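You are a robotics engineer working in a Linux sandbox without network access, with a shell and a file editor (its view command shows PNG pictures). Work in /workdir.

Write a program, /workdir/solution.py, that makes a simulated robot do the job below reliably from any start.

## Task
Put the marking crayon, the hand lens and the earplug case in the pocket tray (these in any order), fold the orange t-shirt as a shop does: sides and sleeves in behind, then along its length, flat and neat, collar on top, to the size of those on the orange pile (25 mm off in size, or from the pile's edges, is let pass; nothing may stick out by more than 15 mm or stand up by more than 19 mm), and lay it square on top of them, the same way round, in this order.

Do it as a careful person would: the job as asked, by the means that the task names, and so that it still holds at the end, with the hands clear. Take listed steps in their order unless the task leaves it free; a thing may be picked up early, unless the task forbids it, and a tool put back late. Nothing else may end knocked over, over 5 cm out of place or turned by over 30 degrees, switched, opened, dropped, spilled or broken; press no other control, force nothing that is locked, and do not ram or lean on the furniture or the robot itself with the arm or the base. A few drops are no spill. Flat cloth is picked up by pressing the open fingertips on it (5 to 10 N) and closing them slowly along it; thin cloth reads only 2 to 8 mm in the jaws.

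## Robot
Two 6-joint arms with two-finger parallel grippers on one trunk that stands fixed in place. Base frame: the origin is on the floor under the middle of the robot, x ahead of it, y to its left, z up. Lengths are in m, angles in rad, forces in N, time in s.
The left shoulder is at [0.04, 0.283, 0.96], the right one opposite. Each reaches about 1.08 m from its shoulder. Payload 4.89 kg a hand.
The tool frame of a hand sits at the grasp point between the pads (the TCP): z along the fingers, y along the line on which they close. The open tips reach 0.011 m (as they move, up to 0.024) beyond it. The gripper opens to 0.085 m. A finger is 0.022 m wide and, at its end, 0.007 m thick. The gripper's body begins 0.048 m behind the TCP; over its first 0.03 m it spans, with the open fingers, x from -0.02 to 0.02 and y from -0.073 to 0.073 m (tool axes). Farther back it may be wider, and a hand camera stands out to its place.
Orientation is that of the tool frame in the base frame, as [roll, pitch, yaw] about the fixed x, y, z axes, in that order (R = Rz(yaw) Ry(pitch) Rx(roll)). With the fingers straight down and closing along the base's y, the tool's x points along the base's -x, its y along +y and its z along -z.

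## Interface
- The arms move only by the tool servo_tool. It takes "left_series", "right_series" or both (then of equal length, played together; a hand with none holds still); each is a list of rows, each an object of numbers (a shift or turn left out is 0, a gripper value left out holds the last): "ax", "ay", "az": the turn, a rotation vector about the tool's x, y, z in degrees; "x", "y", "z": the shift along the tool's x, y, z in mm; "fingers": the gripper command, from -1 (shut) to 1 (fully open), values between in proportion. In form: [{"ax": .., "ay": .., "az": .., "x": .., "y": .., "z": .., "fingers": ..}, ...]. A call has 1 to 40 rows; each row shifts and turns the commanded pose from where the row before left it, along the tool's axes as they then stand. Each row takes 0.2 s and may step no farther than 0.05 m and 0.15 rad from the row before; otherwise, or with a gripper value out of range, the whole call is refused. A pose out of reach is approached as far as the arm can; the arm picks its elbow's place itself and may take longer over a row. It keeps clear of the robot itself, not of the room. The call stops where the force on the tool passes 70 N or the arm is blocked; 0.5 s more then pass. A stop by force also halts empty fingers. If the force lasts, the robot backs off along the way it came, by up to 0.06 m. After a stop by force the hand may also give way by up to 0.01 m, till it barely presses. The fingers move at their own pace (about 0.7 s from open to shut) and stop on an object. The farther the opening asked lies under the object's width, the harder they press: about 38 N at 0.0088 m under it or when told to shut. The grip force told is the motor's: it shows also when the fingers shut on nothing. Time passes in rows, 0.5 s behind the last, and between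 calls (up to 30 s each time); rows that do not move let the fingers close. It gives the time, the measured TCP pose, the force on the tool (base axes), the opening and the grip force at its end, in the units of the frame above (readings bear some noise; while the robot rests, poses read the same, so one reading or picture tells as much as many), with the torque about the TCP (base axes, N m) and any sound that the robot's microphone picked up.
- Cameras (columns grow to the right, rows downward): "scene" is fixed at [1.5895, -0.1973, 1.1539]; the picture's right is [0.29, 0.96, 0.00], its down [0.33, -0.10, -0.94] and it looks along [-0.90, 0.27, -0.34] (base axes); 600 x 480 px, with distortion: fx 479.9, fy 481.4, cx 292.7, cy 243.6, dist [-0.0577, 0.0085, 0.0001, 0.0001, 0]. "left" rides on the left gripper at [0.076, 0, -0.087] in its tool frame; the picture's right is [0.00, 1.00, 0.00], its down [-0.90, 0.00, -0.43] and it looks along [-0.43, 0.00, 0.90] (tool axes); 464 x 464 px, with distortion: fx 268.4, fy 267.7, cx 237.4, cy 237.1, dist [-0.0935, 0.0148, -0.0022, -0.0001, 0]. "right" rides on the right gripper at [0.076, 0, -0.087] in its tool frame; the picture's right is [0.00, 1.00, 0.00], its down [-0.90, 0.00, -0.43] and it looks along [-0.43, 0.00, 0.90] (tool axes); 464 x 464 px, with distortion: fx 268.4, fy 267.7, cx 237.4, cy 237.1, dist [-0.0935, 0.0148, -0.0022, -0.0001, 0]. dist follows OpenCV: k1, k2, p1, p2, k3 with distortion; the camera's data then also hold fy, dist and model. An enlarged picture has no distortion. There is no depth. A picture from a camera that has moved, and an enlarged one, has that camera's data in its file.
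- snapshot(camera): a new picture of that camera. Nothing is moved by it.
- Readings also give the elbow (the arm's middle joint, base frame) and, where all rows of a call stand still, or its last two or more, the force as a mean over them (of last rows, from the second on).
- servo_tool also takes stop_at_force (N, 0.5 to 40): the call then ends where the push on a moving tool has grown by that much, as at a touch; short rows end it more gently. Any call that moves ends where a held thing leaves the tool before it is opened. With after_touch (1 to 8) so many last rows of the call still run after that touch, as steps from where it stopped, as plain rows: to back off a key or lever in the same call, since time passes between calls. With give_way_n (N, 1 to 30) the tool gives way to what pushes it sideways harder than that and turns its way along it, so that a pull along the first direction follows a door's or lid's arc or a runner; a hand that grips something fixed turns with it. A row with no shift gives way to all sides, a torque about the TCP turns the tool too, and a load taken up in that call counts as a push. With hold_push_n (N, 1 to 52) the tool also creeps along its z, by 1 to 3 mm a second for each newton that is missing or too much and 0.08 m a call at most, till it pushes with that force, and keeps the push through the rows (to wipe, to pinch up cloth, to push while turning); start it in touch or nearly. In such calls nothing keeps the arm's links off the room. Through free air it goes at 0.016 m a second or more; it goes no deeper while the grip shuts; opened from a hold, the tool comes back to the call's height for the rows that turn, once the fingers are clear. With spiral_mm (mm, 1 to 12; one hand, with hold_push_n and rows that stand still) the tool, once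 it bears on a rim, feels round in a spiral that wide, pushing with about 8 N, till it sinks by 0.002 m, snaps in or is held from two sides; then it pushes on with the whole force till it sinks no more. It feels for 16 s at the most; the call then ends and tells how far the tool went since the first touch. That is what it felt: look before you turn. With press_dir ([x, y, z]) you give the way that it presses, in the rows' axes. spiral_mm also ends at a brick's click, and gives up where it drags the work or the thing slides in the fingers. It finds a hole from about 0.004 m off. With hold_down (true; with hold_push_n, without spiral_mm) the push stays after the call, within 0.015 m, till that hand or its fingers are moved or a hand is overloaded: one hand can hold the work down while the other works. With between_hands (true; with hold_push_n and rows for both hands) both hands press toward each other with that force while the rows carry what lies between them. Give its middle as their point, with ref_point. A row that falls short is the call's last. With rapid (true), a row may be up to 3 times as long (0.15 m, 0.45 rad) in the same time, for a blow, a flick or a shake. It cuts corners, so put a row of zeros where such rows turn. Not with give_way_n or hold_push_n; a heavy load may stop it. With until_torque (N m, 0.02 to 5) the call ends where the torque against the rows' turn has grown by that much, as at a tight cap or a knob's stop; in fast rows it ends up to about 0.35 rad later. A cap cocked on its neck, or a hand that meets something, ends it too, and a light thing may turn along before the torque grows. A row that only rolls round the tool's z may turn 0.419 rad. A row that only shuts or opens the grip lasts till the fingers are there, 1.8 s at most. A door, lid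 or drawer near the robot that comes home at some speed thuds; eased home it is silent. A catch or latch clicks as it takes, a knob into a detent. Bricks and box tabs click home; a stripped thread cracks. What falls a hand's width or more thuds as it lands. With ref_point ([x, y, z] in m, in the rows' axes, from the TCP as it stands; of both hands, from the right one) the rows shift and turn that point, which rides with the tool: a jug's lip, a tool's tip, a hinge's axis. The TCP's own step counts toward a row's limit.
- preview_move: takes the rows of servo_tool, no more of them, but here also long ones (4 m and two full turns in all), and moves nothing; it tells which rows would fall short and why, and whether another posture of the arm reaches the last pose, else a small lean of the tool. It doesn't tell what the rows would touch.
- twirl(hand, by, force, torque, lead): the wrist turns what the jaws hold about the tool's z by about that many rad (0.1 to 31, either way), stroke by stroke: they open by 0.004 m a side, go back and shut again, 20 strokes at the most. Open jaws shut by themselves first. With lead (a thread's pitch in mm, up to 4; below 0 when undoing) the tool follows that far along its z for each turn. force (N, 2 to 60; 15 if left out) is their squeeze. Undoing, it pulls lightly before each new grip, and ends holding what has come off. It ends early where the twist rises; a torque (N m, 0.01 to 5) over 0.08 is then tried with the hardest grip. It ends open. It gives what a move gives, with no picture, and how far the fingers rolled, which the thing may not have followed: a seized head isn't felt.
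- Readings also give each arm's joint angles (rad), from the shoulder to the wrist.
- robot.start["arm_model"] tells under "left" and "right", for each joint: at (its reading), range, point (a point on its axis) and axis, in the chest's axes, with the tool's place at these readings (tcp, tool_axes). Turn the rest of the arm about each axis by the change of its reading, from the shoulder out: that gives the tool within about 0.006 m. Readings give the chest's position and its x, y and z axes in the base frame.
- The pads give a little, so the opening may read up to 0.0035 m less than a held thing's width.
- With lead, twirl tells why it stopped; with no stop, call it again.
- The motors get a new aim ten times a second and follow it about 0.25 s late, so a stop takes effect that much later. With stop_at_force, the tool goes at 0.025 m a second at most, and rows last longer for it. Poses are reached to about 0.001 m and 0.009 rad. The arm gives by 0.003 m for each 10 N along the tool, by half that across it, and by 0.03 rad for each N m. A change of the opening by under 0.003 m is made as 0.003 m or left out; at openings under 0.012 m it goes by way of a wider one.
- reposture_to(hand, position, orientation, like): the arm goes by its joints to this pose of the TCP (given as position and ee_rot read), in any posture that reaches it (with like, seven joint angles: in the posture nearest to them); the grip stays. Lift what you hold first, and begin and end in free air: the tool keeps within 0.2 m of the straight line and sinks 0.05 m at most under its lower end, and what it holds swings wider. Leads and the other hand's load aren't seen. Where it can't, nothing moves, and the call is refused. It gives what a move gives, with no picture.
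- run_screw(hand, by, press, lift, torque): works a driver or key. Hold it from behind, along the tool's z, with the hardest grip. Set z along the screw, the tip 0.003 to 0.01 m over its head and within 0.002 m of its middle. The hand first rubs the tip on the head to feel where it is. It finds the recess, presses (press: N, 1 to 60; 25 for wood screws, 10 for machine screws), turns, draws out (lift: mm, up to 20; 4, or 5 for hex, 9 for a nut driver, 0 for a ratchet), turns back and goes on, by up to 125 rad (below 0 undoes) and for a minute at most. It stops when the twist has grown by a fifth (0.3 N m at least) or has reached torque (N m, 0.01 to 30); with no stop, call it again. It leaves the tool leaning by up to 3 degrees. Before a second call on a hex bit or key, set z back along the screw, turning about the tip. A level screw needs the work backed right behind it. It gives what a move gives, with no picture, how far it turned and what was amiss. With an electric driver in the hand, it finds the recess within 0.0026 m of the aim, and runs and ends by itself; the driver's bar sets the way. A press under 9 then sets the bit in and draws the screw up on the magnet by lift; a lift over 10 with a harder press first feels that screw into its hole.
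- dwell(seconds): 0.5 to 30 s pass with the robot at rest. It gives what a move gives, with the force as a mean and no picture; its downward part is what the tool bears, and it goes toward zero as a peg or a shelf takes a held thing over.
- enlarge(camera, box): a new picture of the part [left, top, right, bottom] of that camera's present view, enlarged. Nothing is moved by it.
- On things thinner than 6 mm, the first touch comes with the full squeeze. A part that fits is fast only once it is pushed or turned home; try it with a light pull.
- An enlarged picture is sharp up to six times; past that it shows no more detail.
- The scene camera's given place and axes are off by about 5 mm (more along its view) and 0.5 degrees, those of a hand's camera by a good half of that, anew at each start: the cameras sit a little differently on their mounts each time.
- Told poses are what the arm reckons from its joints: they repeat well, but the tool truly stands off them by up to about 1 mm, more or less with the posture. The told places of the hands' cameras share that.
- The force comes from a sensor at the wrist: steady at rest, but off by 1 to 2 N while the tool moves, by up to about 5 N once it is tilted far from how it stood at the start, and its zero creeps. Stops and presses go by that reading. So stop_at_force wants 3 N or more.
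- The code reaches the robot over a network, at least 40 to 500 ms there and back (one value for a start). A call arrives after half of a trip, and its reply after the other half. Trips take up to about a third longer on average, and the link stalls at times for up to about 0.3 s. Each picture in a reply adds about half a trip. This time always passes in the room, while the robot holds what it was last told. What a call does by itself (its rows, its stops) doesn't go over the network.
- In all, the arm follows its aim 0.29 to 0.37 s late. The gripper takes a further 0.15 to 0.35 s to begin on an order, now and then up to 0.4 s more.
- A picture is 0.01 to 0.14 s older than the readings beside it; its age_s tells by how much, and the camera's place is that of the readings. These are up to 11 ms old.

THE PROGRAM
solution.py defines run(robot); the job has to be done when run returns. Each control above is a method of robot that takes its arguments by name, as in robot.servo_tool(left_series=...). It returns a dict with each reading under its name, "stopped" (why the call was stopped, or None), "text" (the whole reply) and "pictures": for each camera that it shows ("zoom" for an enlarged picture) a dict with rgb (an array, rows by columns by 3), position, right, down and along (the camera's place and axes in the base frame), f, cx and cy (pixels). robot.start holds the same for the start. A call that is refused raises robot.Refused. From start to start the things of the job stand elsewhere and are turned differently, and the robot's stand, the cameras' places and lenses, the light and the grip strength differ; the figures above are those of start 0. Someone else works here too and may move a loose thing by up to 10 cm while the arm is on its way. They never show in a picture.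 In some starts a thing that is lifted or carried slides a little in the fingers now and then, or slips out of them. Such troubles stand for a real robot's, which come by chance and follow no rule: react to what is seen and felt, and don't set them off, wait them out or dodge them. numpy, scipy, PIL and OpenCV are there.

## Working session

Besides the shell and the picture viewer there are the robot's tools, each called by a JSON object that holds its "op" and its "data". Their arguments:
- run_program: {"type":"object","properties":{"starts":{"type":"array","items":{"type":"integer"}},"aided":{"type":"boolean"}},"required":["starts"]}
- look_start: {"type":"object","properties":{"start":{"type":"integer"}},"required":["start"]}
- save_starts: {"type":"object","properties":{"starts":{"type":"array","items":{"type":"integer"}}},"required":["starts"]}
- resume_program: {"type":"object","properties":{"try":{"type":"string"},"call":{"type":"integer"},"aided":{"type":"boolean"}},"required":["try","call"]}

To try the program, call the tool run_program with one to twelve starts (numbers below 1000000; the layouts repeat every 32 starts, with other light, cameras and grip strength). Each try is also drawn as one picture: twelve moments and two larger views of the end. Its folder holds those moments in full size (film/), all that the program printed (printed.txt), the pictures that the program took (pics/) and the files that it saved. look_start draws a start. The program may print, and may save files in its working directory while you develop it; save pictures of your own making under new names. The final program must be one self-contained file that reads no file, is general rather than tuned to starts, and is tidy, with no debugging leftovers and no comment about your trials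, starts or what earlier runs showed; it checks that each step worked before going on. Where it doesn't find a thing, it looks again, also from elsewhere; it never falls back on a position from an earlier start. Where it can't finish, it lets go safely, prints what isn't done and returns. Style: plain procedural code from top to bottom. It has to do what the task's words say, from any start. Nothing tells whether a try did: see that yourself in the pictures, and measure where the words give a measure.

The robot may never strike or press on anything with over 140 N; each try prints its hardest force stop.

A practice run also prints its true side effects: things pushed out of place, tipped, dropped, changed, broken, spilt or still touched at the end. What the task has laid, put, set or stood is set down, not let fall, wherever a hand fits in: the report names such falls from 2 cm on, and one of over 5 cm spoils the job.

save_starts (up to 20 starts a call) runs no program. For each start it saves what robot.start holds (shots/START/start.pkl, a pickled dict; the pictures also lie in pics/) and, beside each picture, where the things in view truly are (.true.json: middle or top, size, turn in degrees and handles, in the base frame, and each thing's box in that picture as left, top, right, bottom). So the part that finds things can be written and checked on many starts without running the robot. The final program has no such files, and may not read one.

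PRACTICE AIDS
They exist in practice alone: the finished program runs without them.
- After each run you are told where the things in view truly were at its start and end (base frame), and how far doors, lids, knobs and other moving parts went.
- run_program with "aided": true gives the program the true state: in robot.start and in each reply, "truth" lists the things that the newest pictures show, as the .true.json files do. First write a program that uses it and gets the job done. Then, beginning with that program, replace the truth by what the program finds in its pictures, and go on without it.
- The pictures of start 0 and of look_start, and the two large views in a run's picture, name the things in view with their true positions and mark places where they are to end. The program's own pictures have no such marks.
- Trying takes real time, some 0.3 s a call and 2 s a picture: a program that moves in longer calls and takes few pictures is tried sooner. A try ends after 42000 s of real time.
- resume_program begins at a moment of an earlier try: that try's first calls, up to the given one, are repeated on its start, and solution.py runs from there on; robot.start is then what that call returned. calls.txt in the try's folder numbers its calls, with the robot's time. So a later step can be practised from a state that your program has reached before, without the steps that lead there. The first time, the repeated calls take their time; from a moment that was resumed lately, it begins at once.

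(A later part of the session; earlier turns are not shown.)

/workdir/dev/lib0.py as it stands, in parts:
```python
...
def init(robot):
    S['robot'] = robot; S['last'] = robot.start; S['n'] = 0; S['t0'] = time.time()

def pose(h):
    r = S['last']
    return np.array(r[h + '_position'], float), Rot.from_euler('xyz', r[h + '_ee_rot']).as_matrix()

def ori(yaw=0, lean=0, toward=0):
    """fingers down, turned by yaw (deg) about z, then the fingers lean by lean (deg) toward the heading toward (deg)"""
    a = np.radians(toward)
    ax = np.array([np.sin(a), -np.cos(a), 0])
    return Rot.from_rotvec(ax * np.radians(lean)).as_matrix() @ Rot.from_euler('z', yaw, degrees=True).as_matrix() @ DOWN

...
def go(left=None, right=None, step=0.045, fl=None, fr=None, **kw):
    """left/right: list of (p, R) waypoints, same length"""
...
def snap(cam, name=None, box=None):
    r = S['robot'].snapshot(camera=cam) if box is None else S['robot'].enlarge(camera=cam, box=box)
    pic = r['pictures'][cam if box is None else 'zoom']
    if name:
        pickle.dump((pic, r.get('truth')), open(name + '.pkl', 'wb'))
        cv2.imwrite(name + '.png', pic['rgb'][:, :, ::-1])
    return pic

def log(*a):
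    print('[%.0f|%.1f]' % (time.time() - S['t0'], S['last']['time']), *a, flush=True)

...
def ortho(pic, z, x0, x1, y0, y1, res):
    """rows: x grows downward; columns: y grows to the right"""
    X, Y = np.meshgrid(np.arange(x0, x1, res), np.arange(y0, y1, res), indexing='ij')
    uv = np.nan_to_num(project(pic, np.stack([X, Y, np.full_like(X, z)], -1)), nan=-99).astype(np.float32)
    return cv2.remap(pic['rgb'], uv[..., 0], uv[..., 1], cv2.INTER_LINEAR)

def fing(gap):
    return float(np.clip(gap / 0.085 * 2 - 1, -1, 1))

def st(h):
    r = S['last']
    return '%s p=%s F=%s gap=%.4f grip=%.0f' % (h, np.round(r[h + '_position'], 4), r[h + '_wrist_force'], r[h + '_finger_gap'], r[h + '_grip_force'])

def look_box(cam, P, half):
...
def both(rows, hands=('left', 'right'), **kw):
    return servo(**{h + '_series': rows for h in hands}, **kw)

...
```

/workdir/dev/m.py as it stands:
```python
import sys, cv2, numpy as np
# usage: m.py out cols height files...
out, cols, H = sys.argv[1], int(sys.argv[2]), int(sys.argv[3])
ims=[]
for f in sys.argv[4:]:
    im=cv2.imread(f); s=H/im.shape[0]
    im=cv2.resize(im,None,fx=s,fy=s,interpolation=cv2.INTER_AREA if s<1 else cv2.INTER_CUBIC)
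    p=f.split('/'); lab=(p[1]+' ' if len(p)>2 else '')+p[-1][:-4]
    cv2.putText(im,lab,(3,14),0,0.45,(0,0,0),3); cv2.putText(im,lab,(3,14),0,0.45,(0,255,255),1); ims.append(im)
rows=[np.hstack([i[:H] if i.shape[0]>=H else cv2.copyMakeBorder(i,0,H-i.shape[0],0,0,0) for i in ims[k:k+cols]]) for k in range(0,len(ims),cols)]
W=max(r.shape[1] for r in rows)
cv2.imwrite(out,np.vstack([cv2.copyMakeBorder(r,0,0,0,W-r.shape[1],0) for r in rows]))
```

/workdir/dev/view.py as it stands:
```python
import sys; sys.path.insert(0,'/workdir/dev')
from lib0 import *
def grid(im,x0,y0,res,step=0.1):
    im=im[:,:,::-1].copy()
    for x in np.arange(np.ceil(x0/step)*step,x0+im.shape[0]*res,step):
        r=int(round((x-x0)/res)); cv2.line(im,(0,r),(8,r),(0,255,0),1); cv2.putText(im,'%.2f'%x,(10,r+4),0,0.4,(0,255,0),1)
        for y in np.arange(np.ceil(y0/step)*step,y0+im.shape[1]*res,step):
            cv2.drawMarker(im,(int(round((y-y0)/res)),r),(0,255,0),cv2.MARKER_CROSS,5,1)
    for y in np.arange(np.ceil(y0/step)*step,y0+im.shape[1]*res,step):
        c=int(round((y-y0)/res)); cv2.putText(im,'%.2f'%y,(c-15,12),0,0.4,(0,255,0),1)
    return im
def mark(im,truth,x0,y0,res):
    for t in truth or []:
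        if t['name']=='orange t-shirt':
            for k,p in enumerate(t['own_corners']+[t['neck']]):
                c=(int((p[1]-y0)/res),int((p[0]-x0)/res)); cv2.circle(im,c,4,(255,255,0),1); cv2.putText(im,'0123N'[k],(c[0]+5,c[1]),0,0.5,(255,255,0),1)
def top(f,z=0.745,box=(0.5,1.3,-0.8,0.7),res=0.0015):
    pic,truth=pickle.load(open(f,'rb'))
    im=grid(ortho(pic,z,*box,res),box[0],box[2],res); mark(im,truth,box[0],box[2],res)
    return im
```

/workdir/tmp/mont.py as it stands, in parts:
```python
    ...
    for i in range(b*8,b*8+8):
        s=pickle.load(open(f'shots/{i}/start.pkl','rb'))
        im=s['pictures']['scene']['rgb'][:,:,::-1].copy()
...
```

View /workdir/tmp/m.png

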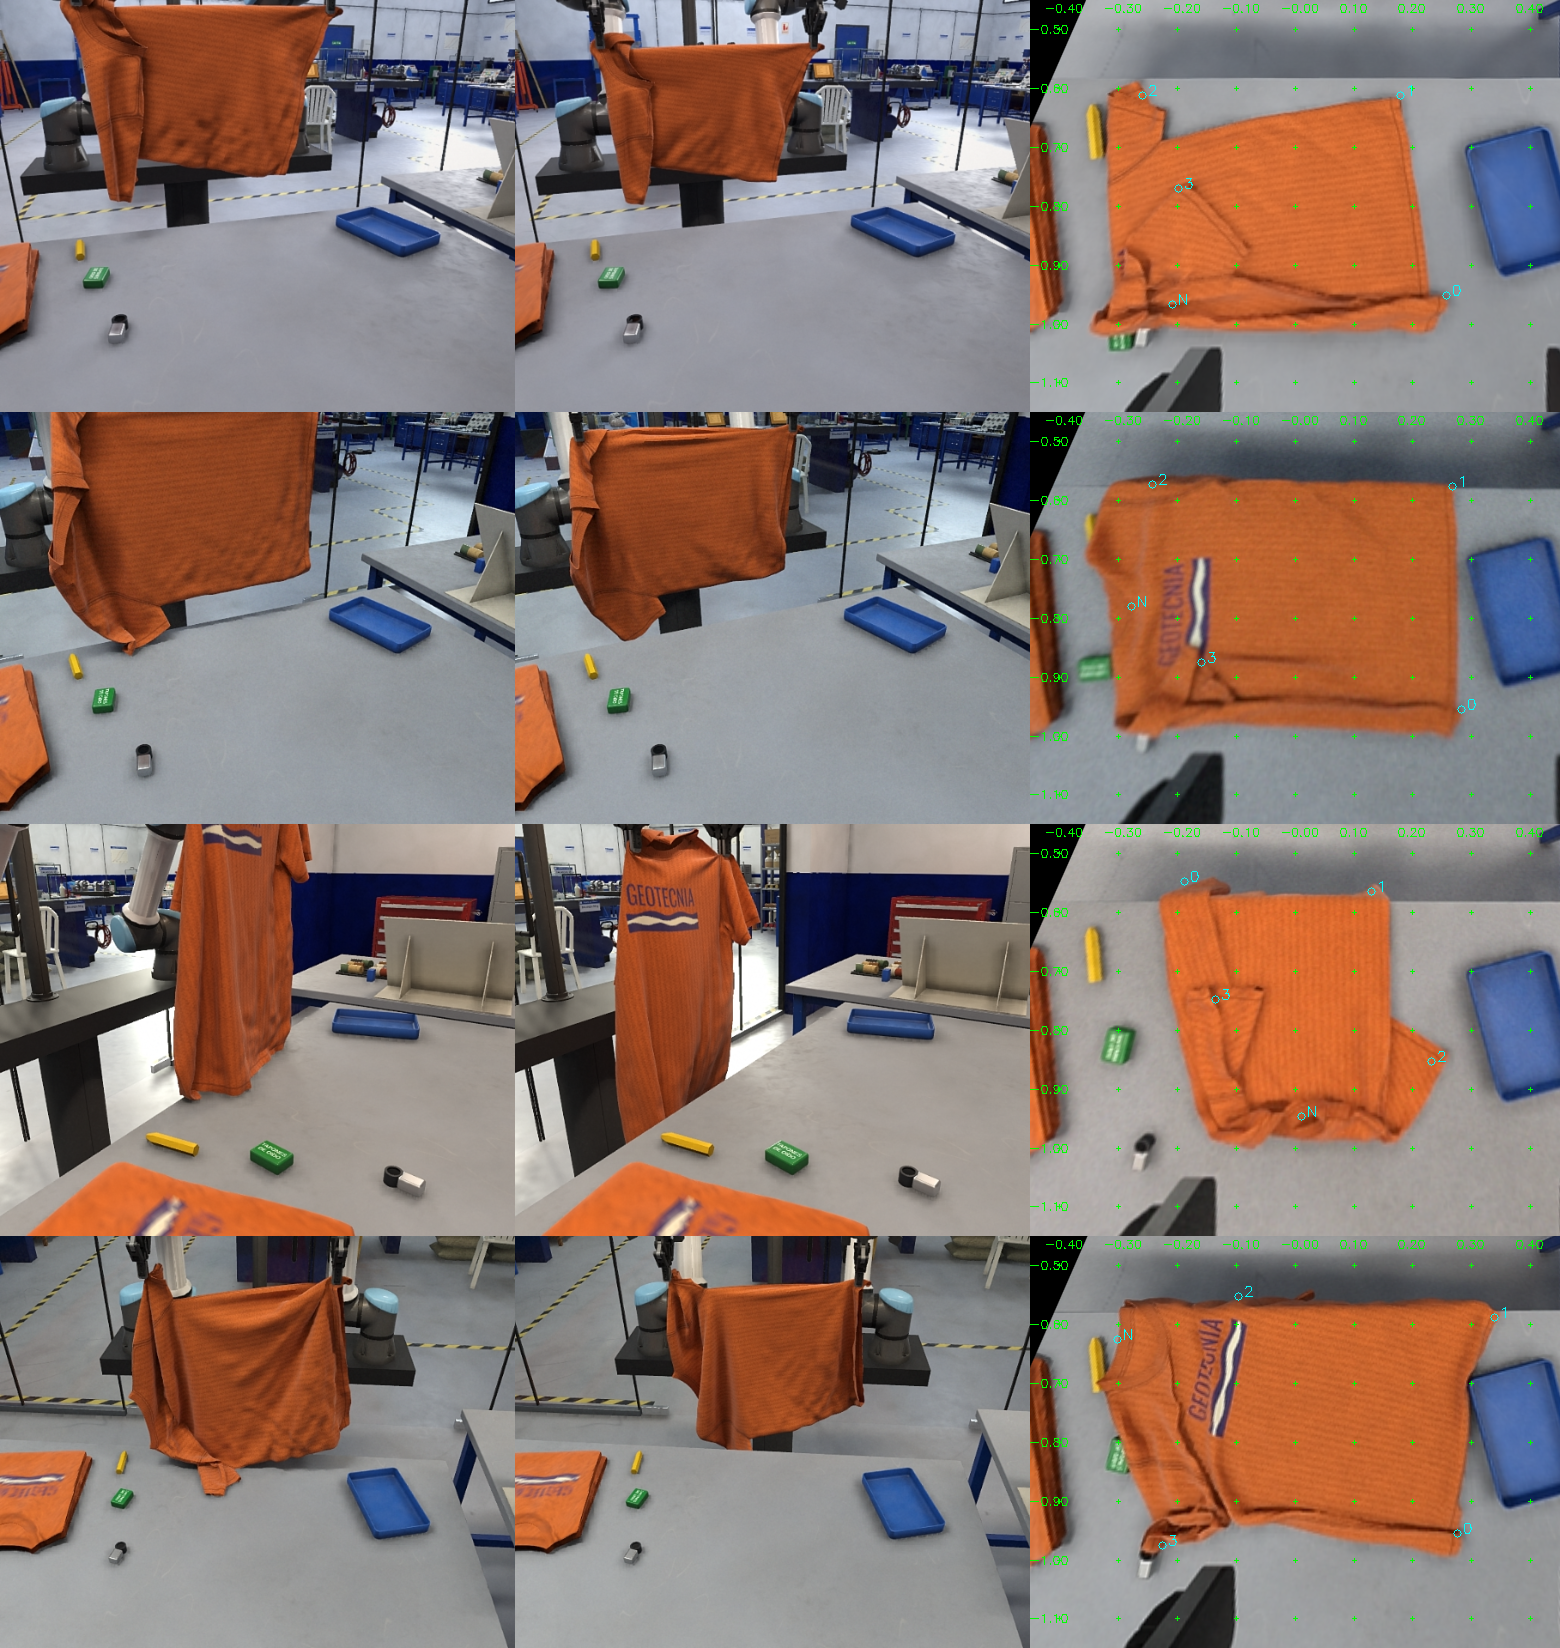

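```bash
cd /workdir
cat runs/006_start64/calls.txt | tr '\n' ';'; echo; python3 - <<'E'
import sys; sys.path.insert(0,'/workdir/dev')
from view import *
ims=[]
for i in range(32):
    s=pickle.load(open(f'shots/{i}/start.pkl','rb'))
    box=(0.42,1.1,-0.95,0.85); res=0.004
    a=ortho(s['pictures']['right'],0.74,*box,res); b=ortho(s['pictures']['left'],0.74,*box,res)
    k=int((0.95+(s['pictures']['right']['position'][1]+s['pictures']['left']['position'][1])/2)/res)
    a[:,k:]=b[:,k:]
    im=a[:,:,::-1].copy()
    for x in (0.5,0.6,0.7): r=int((x-0.42)/res); cv2.line(im,(0,r),(12,r),(0,255,0)); cv2.line(im,(k-6,r),(k+6,r),(0,255,0))
    cv2.putText(im,str(i),(15,15),0,0.5,(0,255,255),2); ims.append(im)
cv2.imwrite('tmp/m.png',np.vstack([np.hstack(ims[k:k+4]) for k in range(0,32,4)]))
E
```

```text
1 3.2 s servo_tool;2 4.8 s servo_tool;3 25.9 s servo_tool;4 26.1 s snapshot;5 26.3 s snapshot;6 31.0 s servo_tool;7 31.2 s snapshot;8 33.3 s servo_tool;9 34.6 s servo_tool;10 34.8 s snapshot;11 37.2 s servo_tool;12 37.4 s snapshot;13 42.3 s servo_tool;14 42.4 s snapshot;15 44.8 s servo_tool;16 46.2 s servo_tool;17 49.4 s servo_tool;18 49.5 s enlarge;19 49.7 s enlarge;20 50.0 s snapshot;
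```

View /workdir/tmp/m.png

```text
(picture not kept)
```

```bash
cd /workdir; python3 - <<'E'
import pickle,numpy as np
for i in range(32):
    s=pickle.load(open(f'shots/{i}/start.pkl','rb'))
    print(i,np.round(s['left_position'],2),np.round(s['right_position'],2),np.round(s['right_ee_rot'],1),np.round(s['right_joint angles'],1) if i in (20,22,24) else '', s['pictures']['left']['f'],s['pictures']['right']['f'],s['pictures']['right']['cx'])
E
```

```text
0 [0.65 0.2  1.  ] [ 0.53 -0.29  1.  ] [-3.1  0.   3.1]  268.4 268.4 237.4
1 [0.59 0.17 1.01] [ 0.58 -0.23  1.07] [3.1 0.  3.1]  268.4 268.4 237.4
2 [0.63 0.29 1.03] [ 0.63 -0.3   1.07] [ 3.1  0.  -3.1]  268.4 268.4 237.4
3 [0.56 0.04 1.06] [ 0.58 -0.4   1.01] [-3.1  0.  -3.1]  268.4 268.4 237.4
4 [0.54 0.16 1.06] [ 0.48 -0.36  1.07] [3.1 0.  3.1]  268.4 268.4 237.4
5 [0.51 0.45 1.09] [ 0.56 -0.08  1.04] [3.1 0.  3.1]  268.4 268.4 237.4
6 [0.55 0.12 1.09] [ 0.72 -0.33  1.01] [-3.1  0.  -3.1]  268.4 268.4 237.4
7 [0.56 0.07 1.05] [ 0.51 -0.44  1.04] [ 3.1  0.  -3.1]  268.4 268.4 237.4
8 [0.56 0.08 1.01] [ 0.56 -0.41  1.01] [-3.1  0.   3.1]  268.4 268.4 237.4
9 [0.55 0.11 1.04] [ 0.58 -0.37  1.07] [-3.1  0.  -3.1]  268.4 268.4 237.4
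10 [0.58 0.21 1.02] [ 0.63 -0.24  0.99] [-3.1  0.   3.1]  268.4 268.4 237.4
11 [0.62 0.09 1.04] [ 0.65 -0.4   1.06] [3.1 0.  3.1]  268.4 268.4 237.4
12 [0.61 0.17 0.99] [ 0.67 -0.38  1.07] [-3.1  0.   3.1]  268.4 268.4 237.4
13 [0.54 0.14 0.99] [ 0.57 -0.24  1.09] [-3.1  0.   3.1]  268.4 268.4 237.4
14 [0.68 0.28 1.07] [ 0.69 -0.22  1.03] [-3.1  0.  -3.1]  268.4 268.4 237.4
15 [0.66 0.16 1.02] [ 0.56 -0.32  1.05] [-3.1  0.   3.1]  268.4 268.4 237.4
16 [0.55 0.09 1.04] [ 0.56 -0.5   1.02] [-3.1  0.  -3.1]  268.4 268.4 237.4
17 [0.56 0.07 1.09] [ 0.53 -0.35  1.04] [3.1 0.  3.1]  268.4 268.4 237.4
18 [0.56 0.05 1.06] [ 0.63 -0.45  1.  ] [3.1 0.  3.1]  268.4 268.4 237.4
19 [0.55 0.1  1.09] [ 0.48 -0.38  1.09] [-3.1  0.  -3.1]  268.4 268.4 237.4
20 [0.53 0.18 1.08] [ 0.37 -0.65  1.03] [ 3.1 -0.   3.1] [-1.  -0.3  0.   2.1  1.8  1.6 -1. ] 268.4 268.4 237.4
21 [0.55 0.08 0.99] [ 0.68 -0.42  1.08] [-3.1  0.   3.1]  268.4 268.4 237.4
22 [0.57 0.18 1.05] [ 0.39 -0.62  1.03] [-3.1 -0.   3.1] [-0.9 -0.3  0.   2.1  1.8  1.6 -0.9] 268.4 268.4 237.4
23 [0.55 0.08 1.08] [ 0.54 -0.33  1.05] [ 3.1  0.  -3.1]  268.4 268.4 237.4
24 [0.52 0.22 1.07] [ 0.36 -0.65  1.01] [-3.1  0.   3.1] [-1.  -0.3  0.   2.2  1.9  1.6 -1. ] 268.4 268.4 237.4
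25 [0.54 0.14 1.  ] [ 0.6  -0.31  1.08] [3.1 0.  3.1]  268.4 268.4 237.4
26 [0.53 0.17 1.  ] [ 0.51 -0.36  1.04] [3.1 0.  3.1]  268.4 268.4 237.4
27 [0.6  0.13 1.07] [ 0.56 -0.39  1.05] [-3.1  0.  -3.1]  268.4 268.4 237.4
28 [0.55 0.13 1.1 ] [ 0.49 -0.35  1.09] [ 3.1  0.  -3.1]  268.4 268.4 237.4
29 [0.52 0.21 1.1 ] [ 0.66 -0.3   1.04] [-3.1  0.  -3.1]  268.4 268.4 237.4
30 [0.58 0.14 1.  ] [ 0.57 -0.37  1.  ] [ 3.1  0.  -3.1]  268.4 268.4 237.4
31 [0.54 0.14 1.03] [ 0.53 -0.3   1.07] [3.1 0.  3.1]  268.4 268.4 237.4
```

```bash
cd /workdir; cat >> dev/lib0.py <<'E'

def start_no():
    return int(os.getcwd().split('start')[-1])

def heap_map(t):
    A = np.array([[0.799, 0.279], [0.816, 0.214], [0.855, 0.137], [0.681, 0.019], [0.793, -0.131]])
    B = np.array(t['own_corners'] + [t['neck']])[:, :2]
    a, b = A - A.mean(0), B - B.mean(0)
    th = np.arctan2((a[:, 0] * b[:, 1] - a[:, 1] * b[:, 0]).sum(), (a * b).sum())
    M = np.array([[np.cos(th), -np.sin(th)], [np.sin(th), np.cos(th)]])
    return (lambda p: np.r_[M @ (np.array(p[:2]) - A.mean(0)) + B.mean(0), p[2:]]), np.degrees(th)
E
cat dev/lib0.py > solution.py; cat >> solution.py <<'E'

def run(robot):
    init(robot); v = [1, 3, 4, 5, 6, 14, 17, 20, 22, 25, 28, 29].index(start_no()); print('variant', v, time.time())
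    go(left=((0.68, 0.3, 1.28), ori()), right=((0.68, -0.42, 1.28), ori()))
    snap('left', 'o_l'); snap('right', 'o_r')
    r = robot.snapshot(camera='right'); T = {t['name']: t for t in r['truth'] if 'centre' in t}
    hm, th = heap_map(T['orange t-shirt']); c = T['orange t-shirt']['centre']
    lens = T['hand lens']['centre']
    go(left=((0.72, c[1] + 0.12, 1.12), ori()), right=((min(0.86, lens[0] - 0.05), lens[1], 0.92), ori(0, 15, 0)))
    snap('left', 'heap', look_box('left', c, 200)); snap('right', 'lens', look_box('right', lens, 110))
    RR, RL = ori(90 + th), ori(-90 + th)
    pr, pl = hm((0.715, -0.14, 0.782)), hm((0.803, 0.255, 0.7655)); up = np.array([0, 0, 0.07])
    go(left=(pl + up, RL), right=(pr + up, RR), fl=fing(0.04), fr=fing(0.04))
    go(left=(pl, RL), right=(pr, RR), step=0.025)
    L = lambda s: log(s, st('left'), st('right'))
    L('down')
    m = v % 4
    if m == 0: both([dict(fingers=-1)])
    if m == 1: both([dict(fingers=f, x=0.3 * (-1) ** i) for i, f in enumerate([fing(0.032), fing(0.024), fing(0.016), -1, -1, -1])])
    if m == 2: both([dict(fingers=f, z=-0.5) for f in [fing(0.028), fing(0.016), -1, -1]] + [dict(z=-2)] * 2)
    if m == 3: both([dict(fingers=f, z=-0.5) for f in [fing(0.028), fing(0.016), fing(0.008), fing(0.008)]]); L('half'); both([dict(fingers=-1, z=-2), dict(z=-2), dict(z=-2)])
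    L('shut')
    both([dict(z=-10)] * 2); L('up')
    k = v // 4
    if k == 0: both([dict(fingers=-1)])
    if k == 1: both([dict(fingers=-0.98, z=-1), dict(fingers=-1, z=-1), dict(z=-1)])
    if k == 2: both([dict(fingers=-0.92, z=-1), dict(z=-1), dict(fingers=-1, z=-1), dict(z=-1)])
    L('again')
    both([dict(z=-40)] * 3); L('lift'); snap('left', 'gl'); snap('right', 'gr')
E
```

```text
(no output)
```

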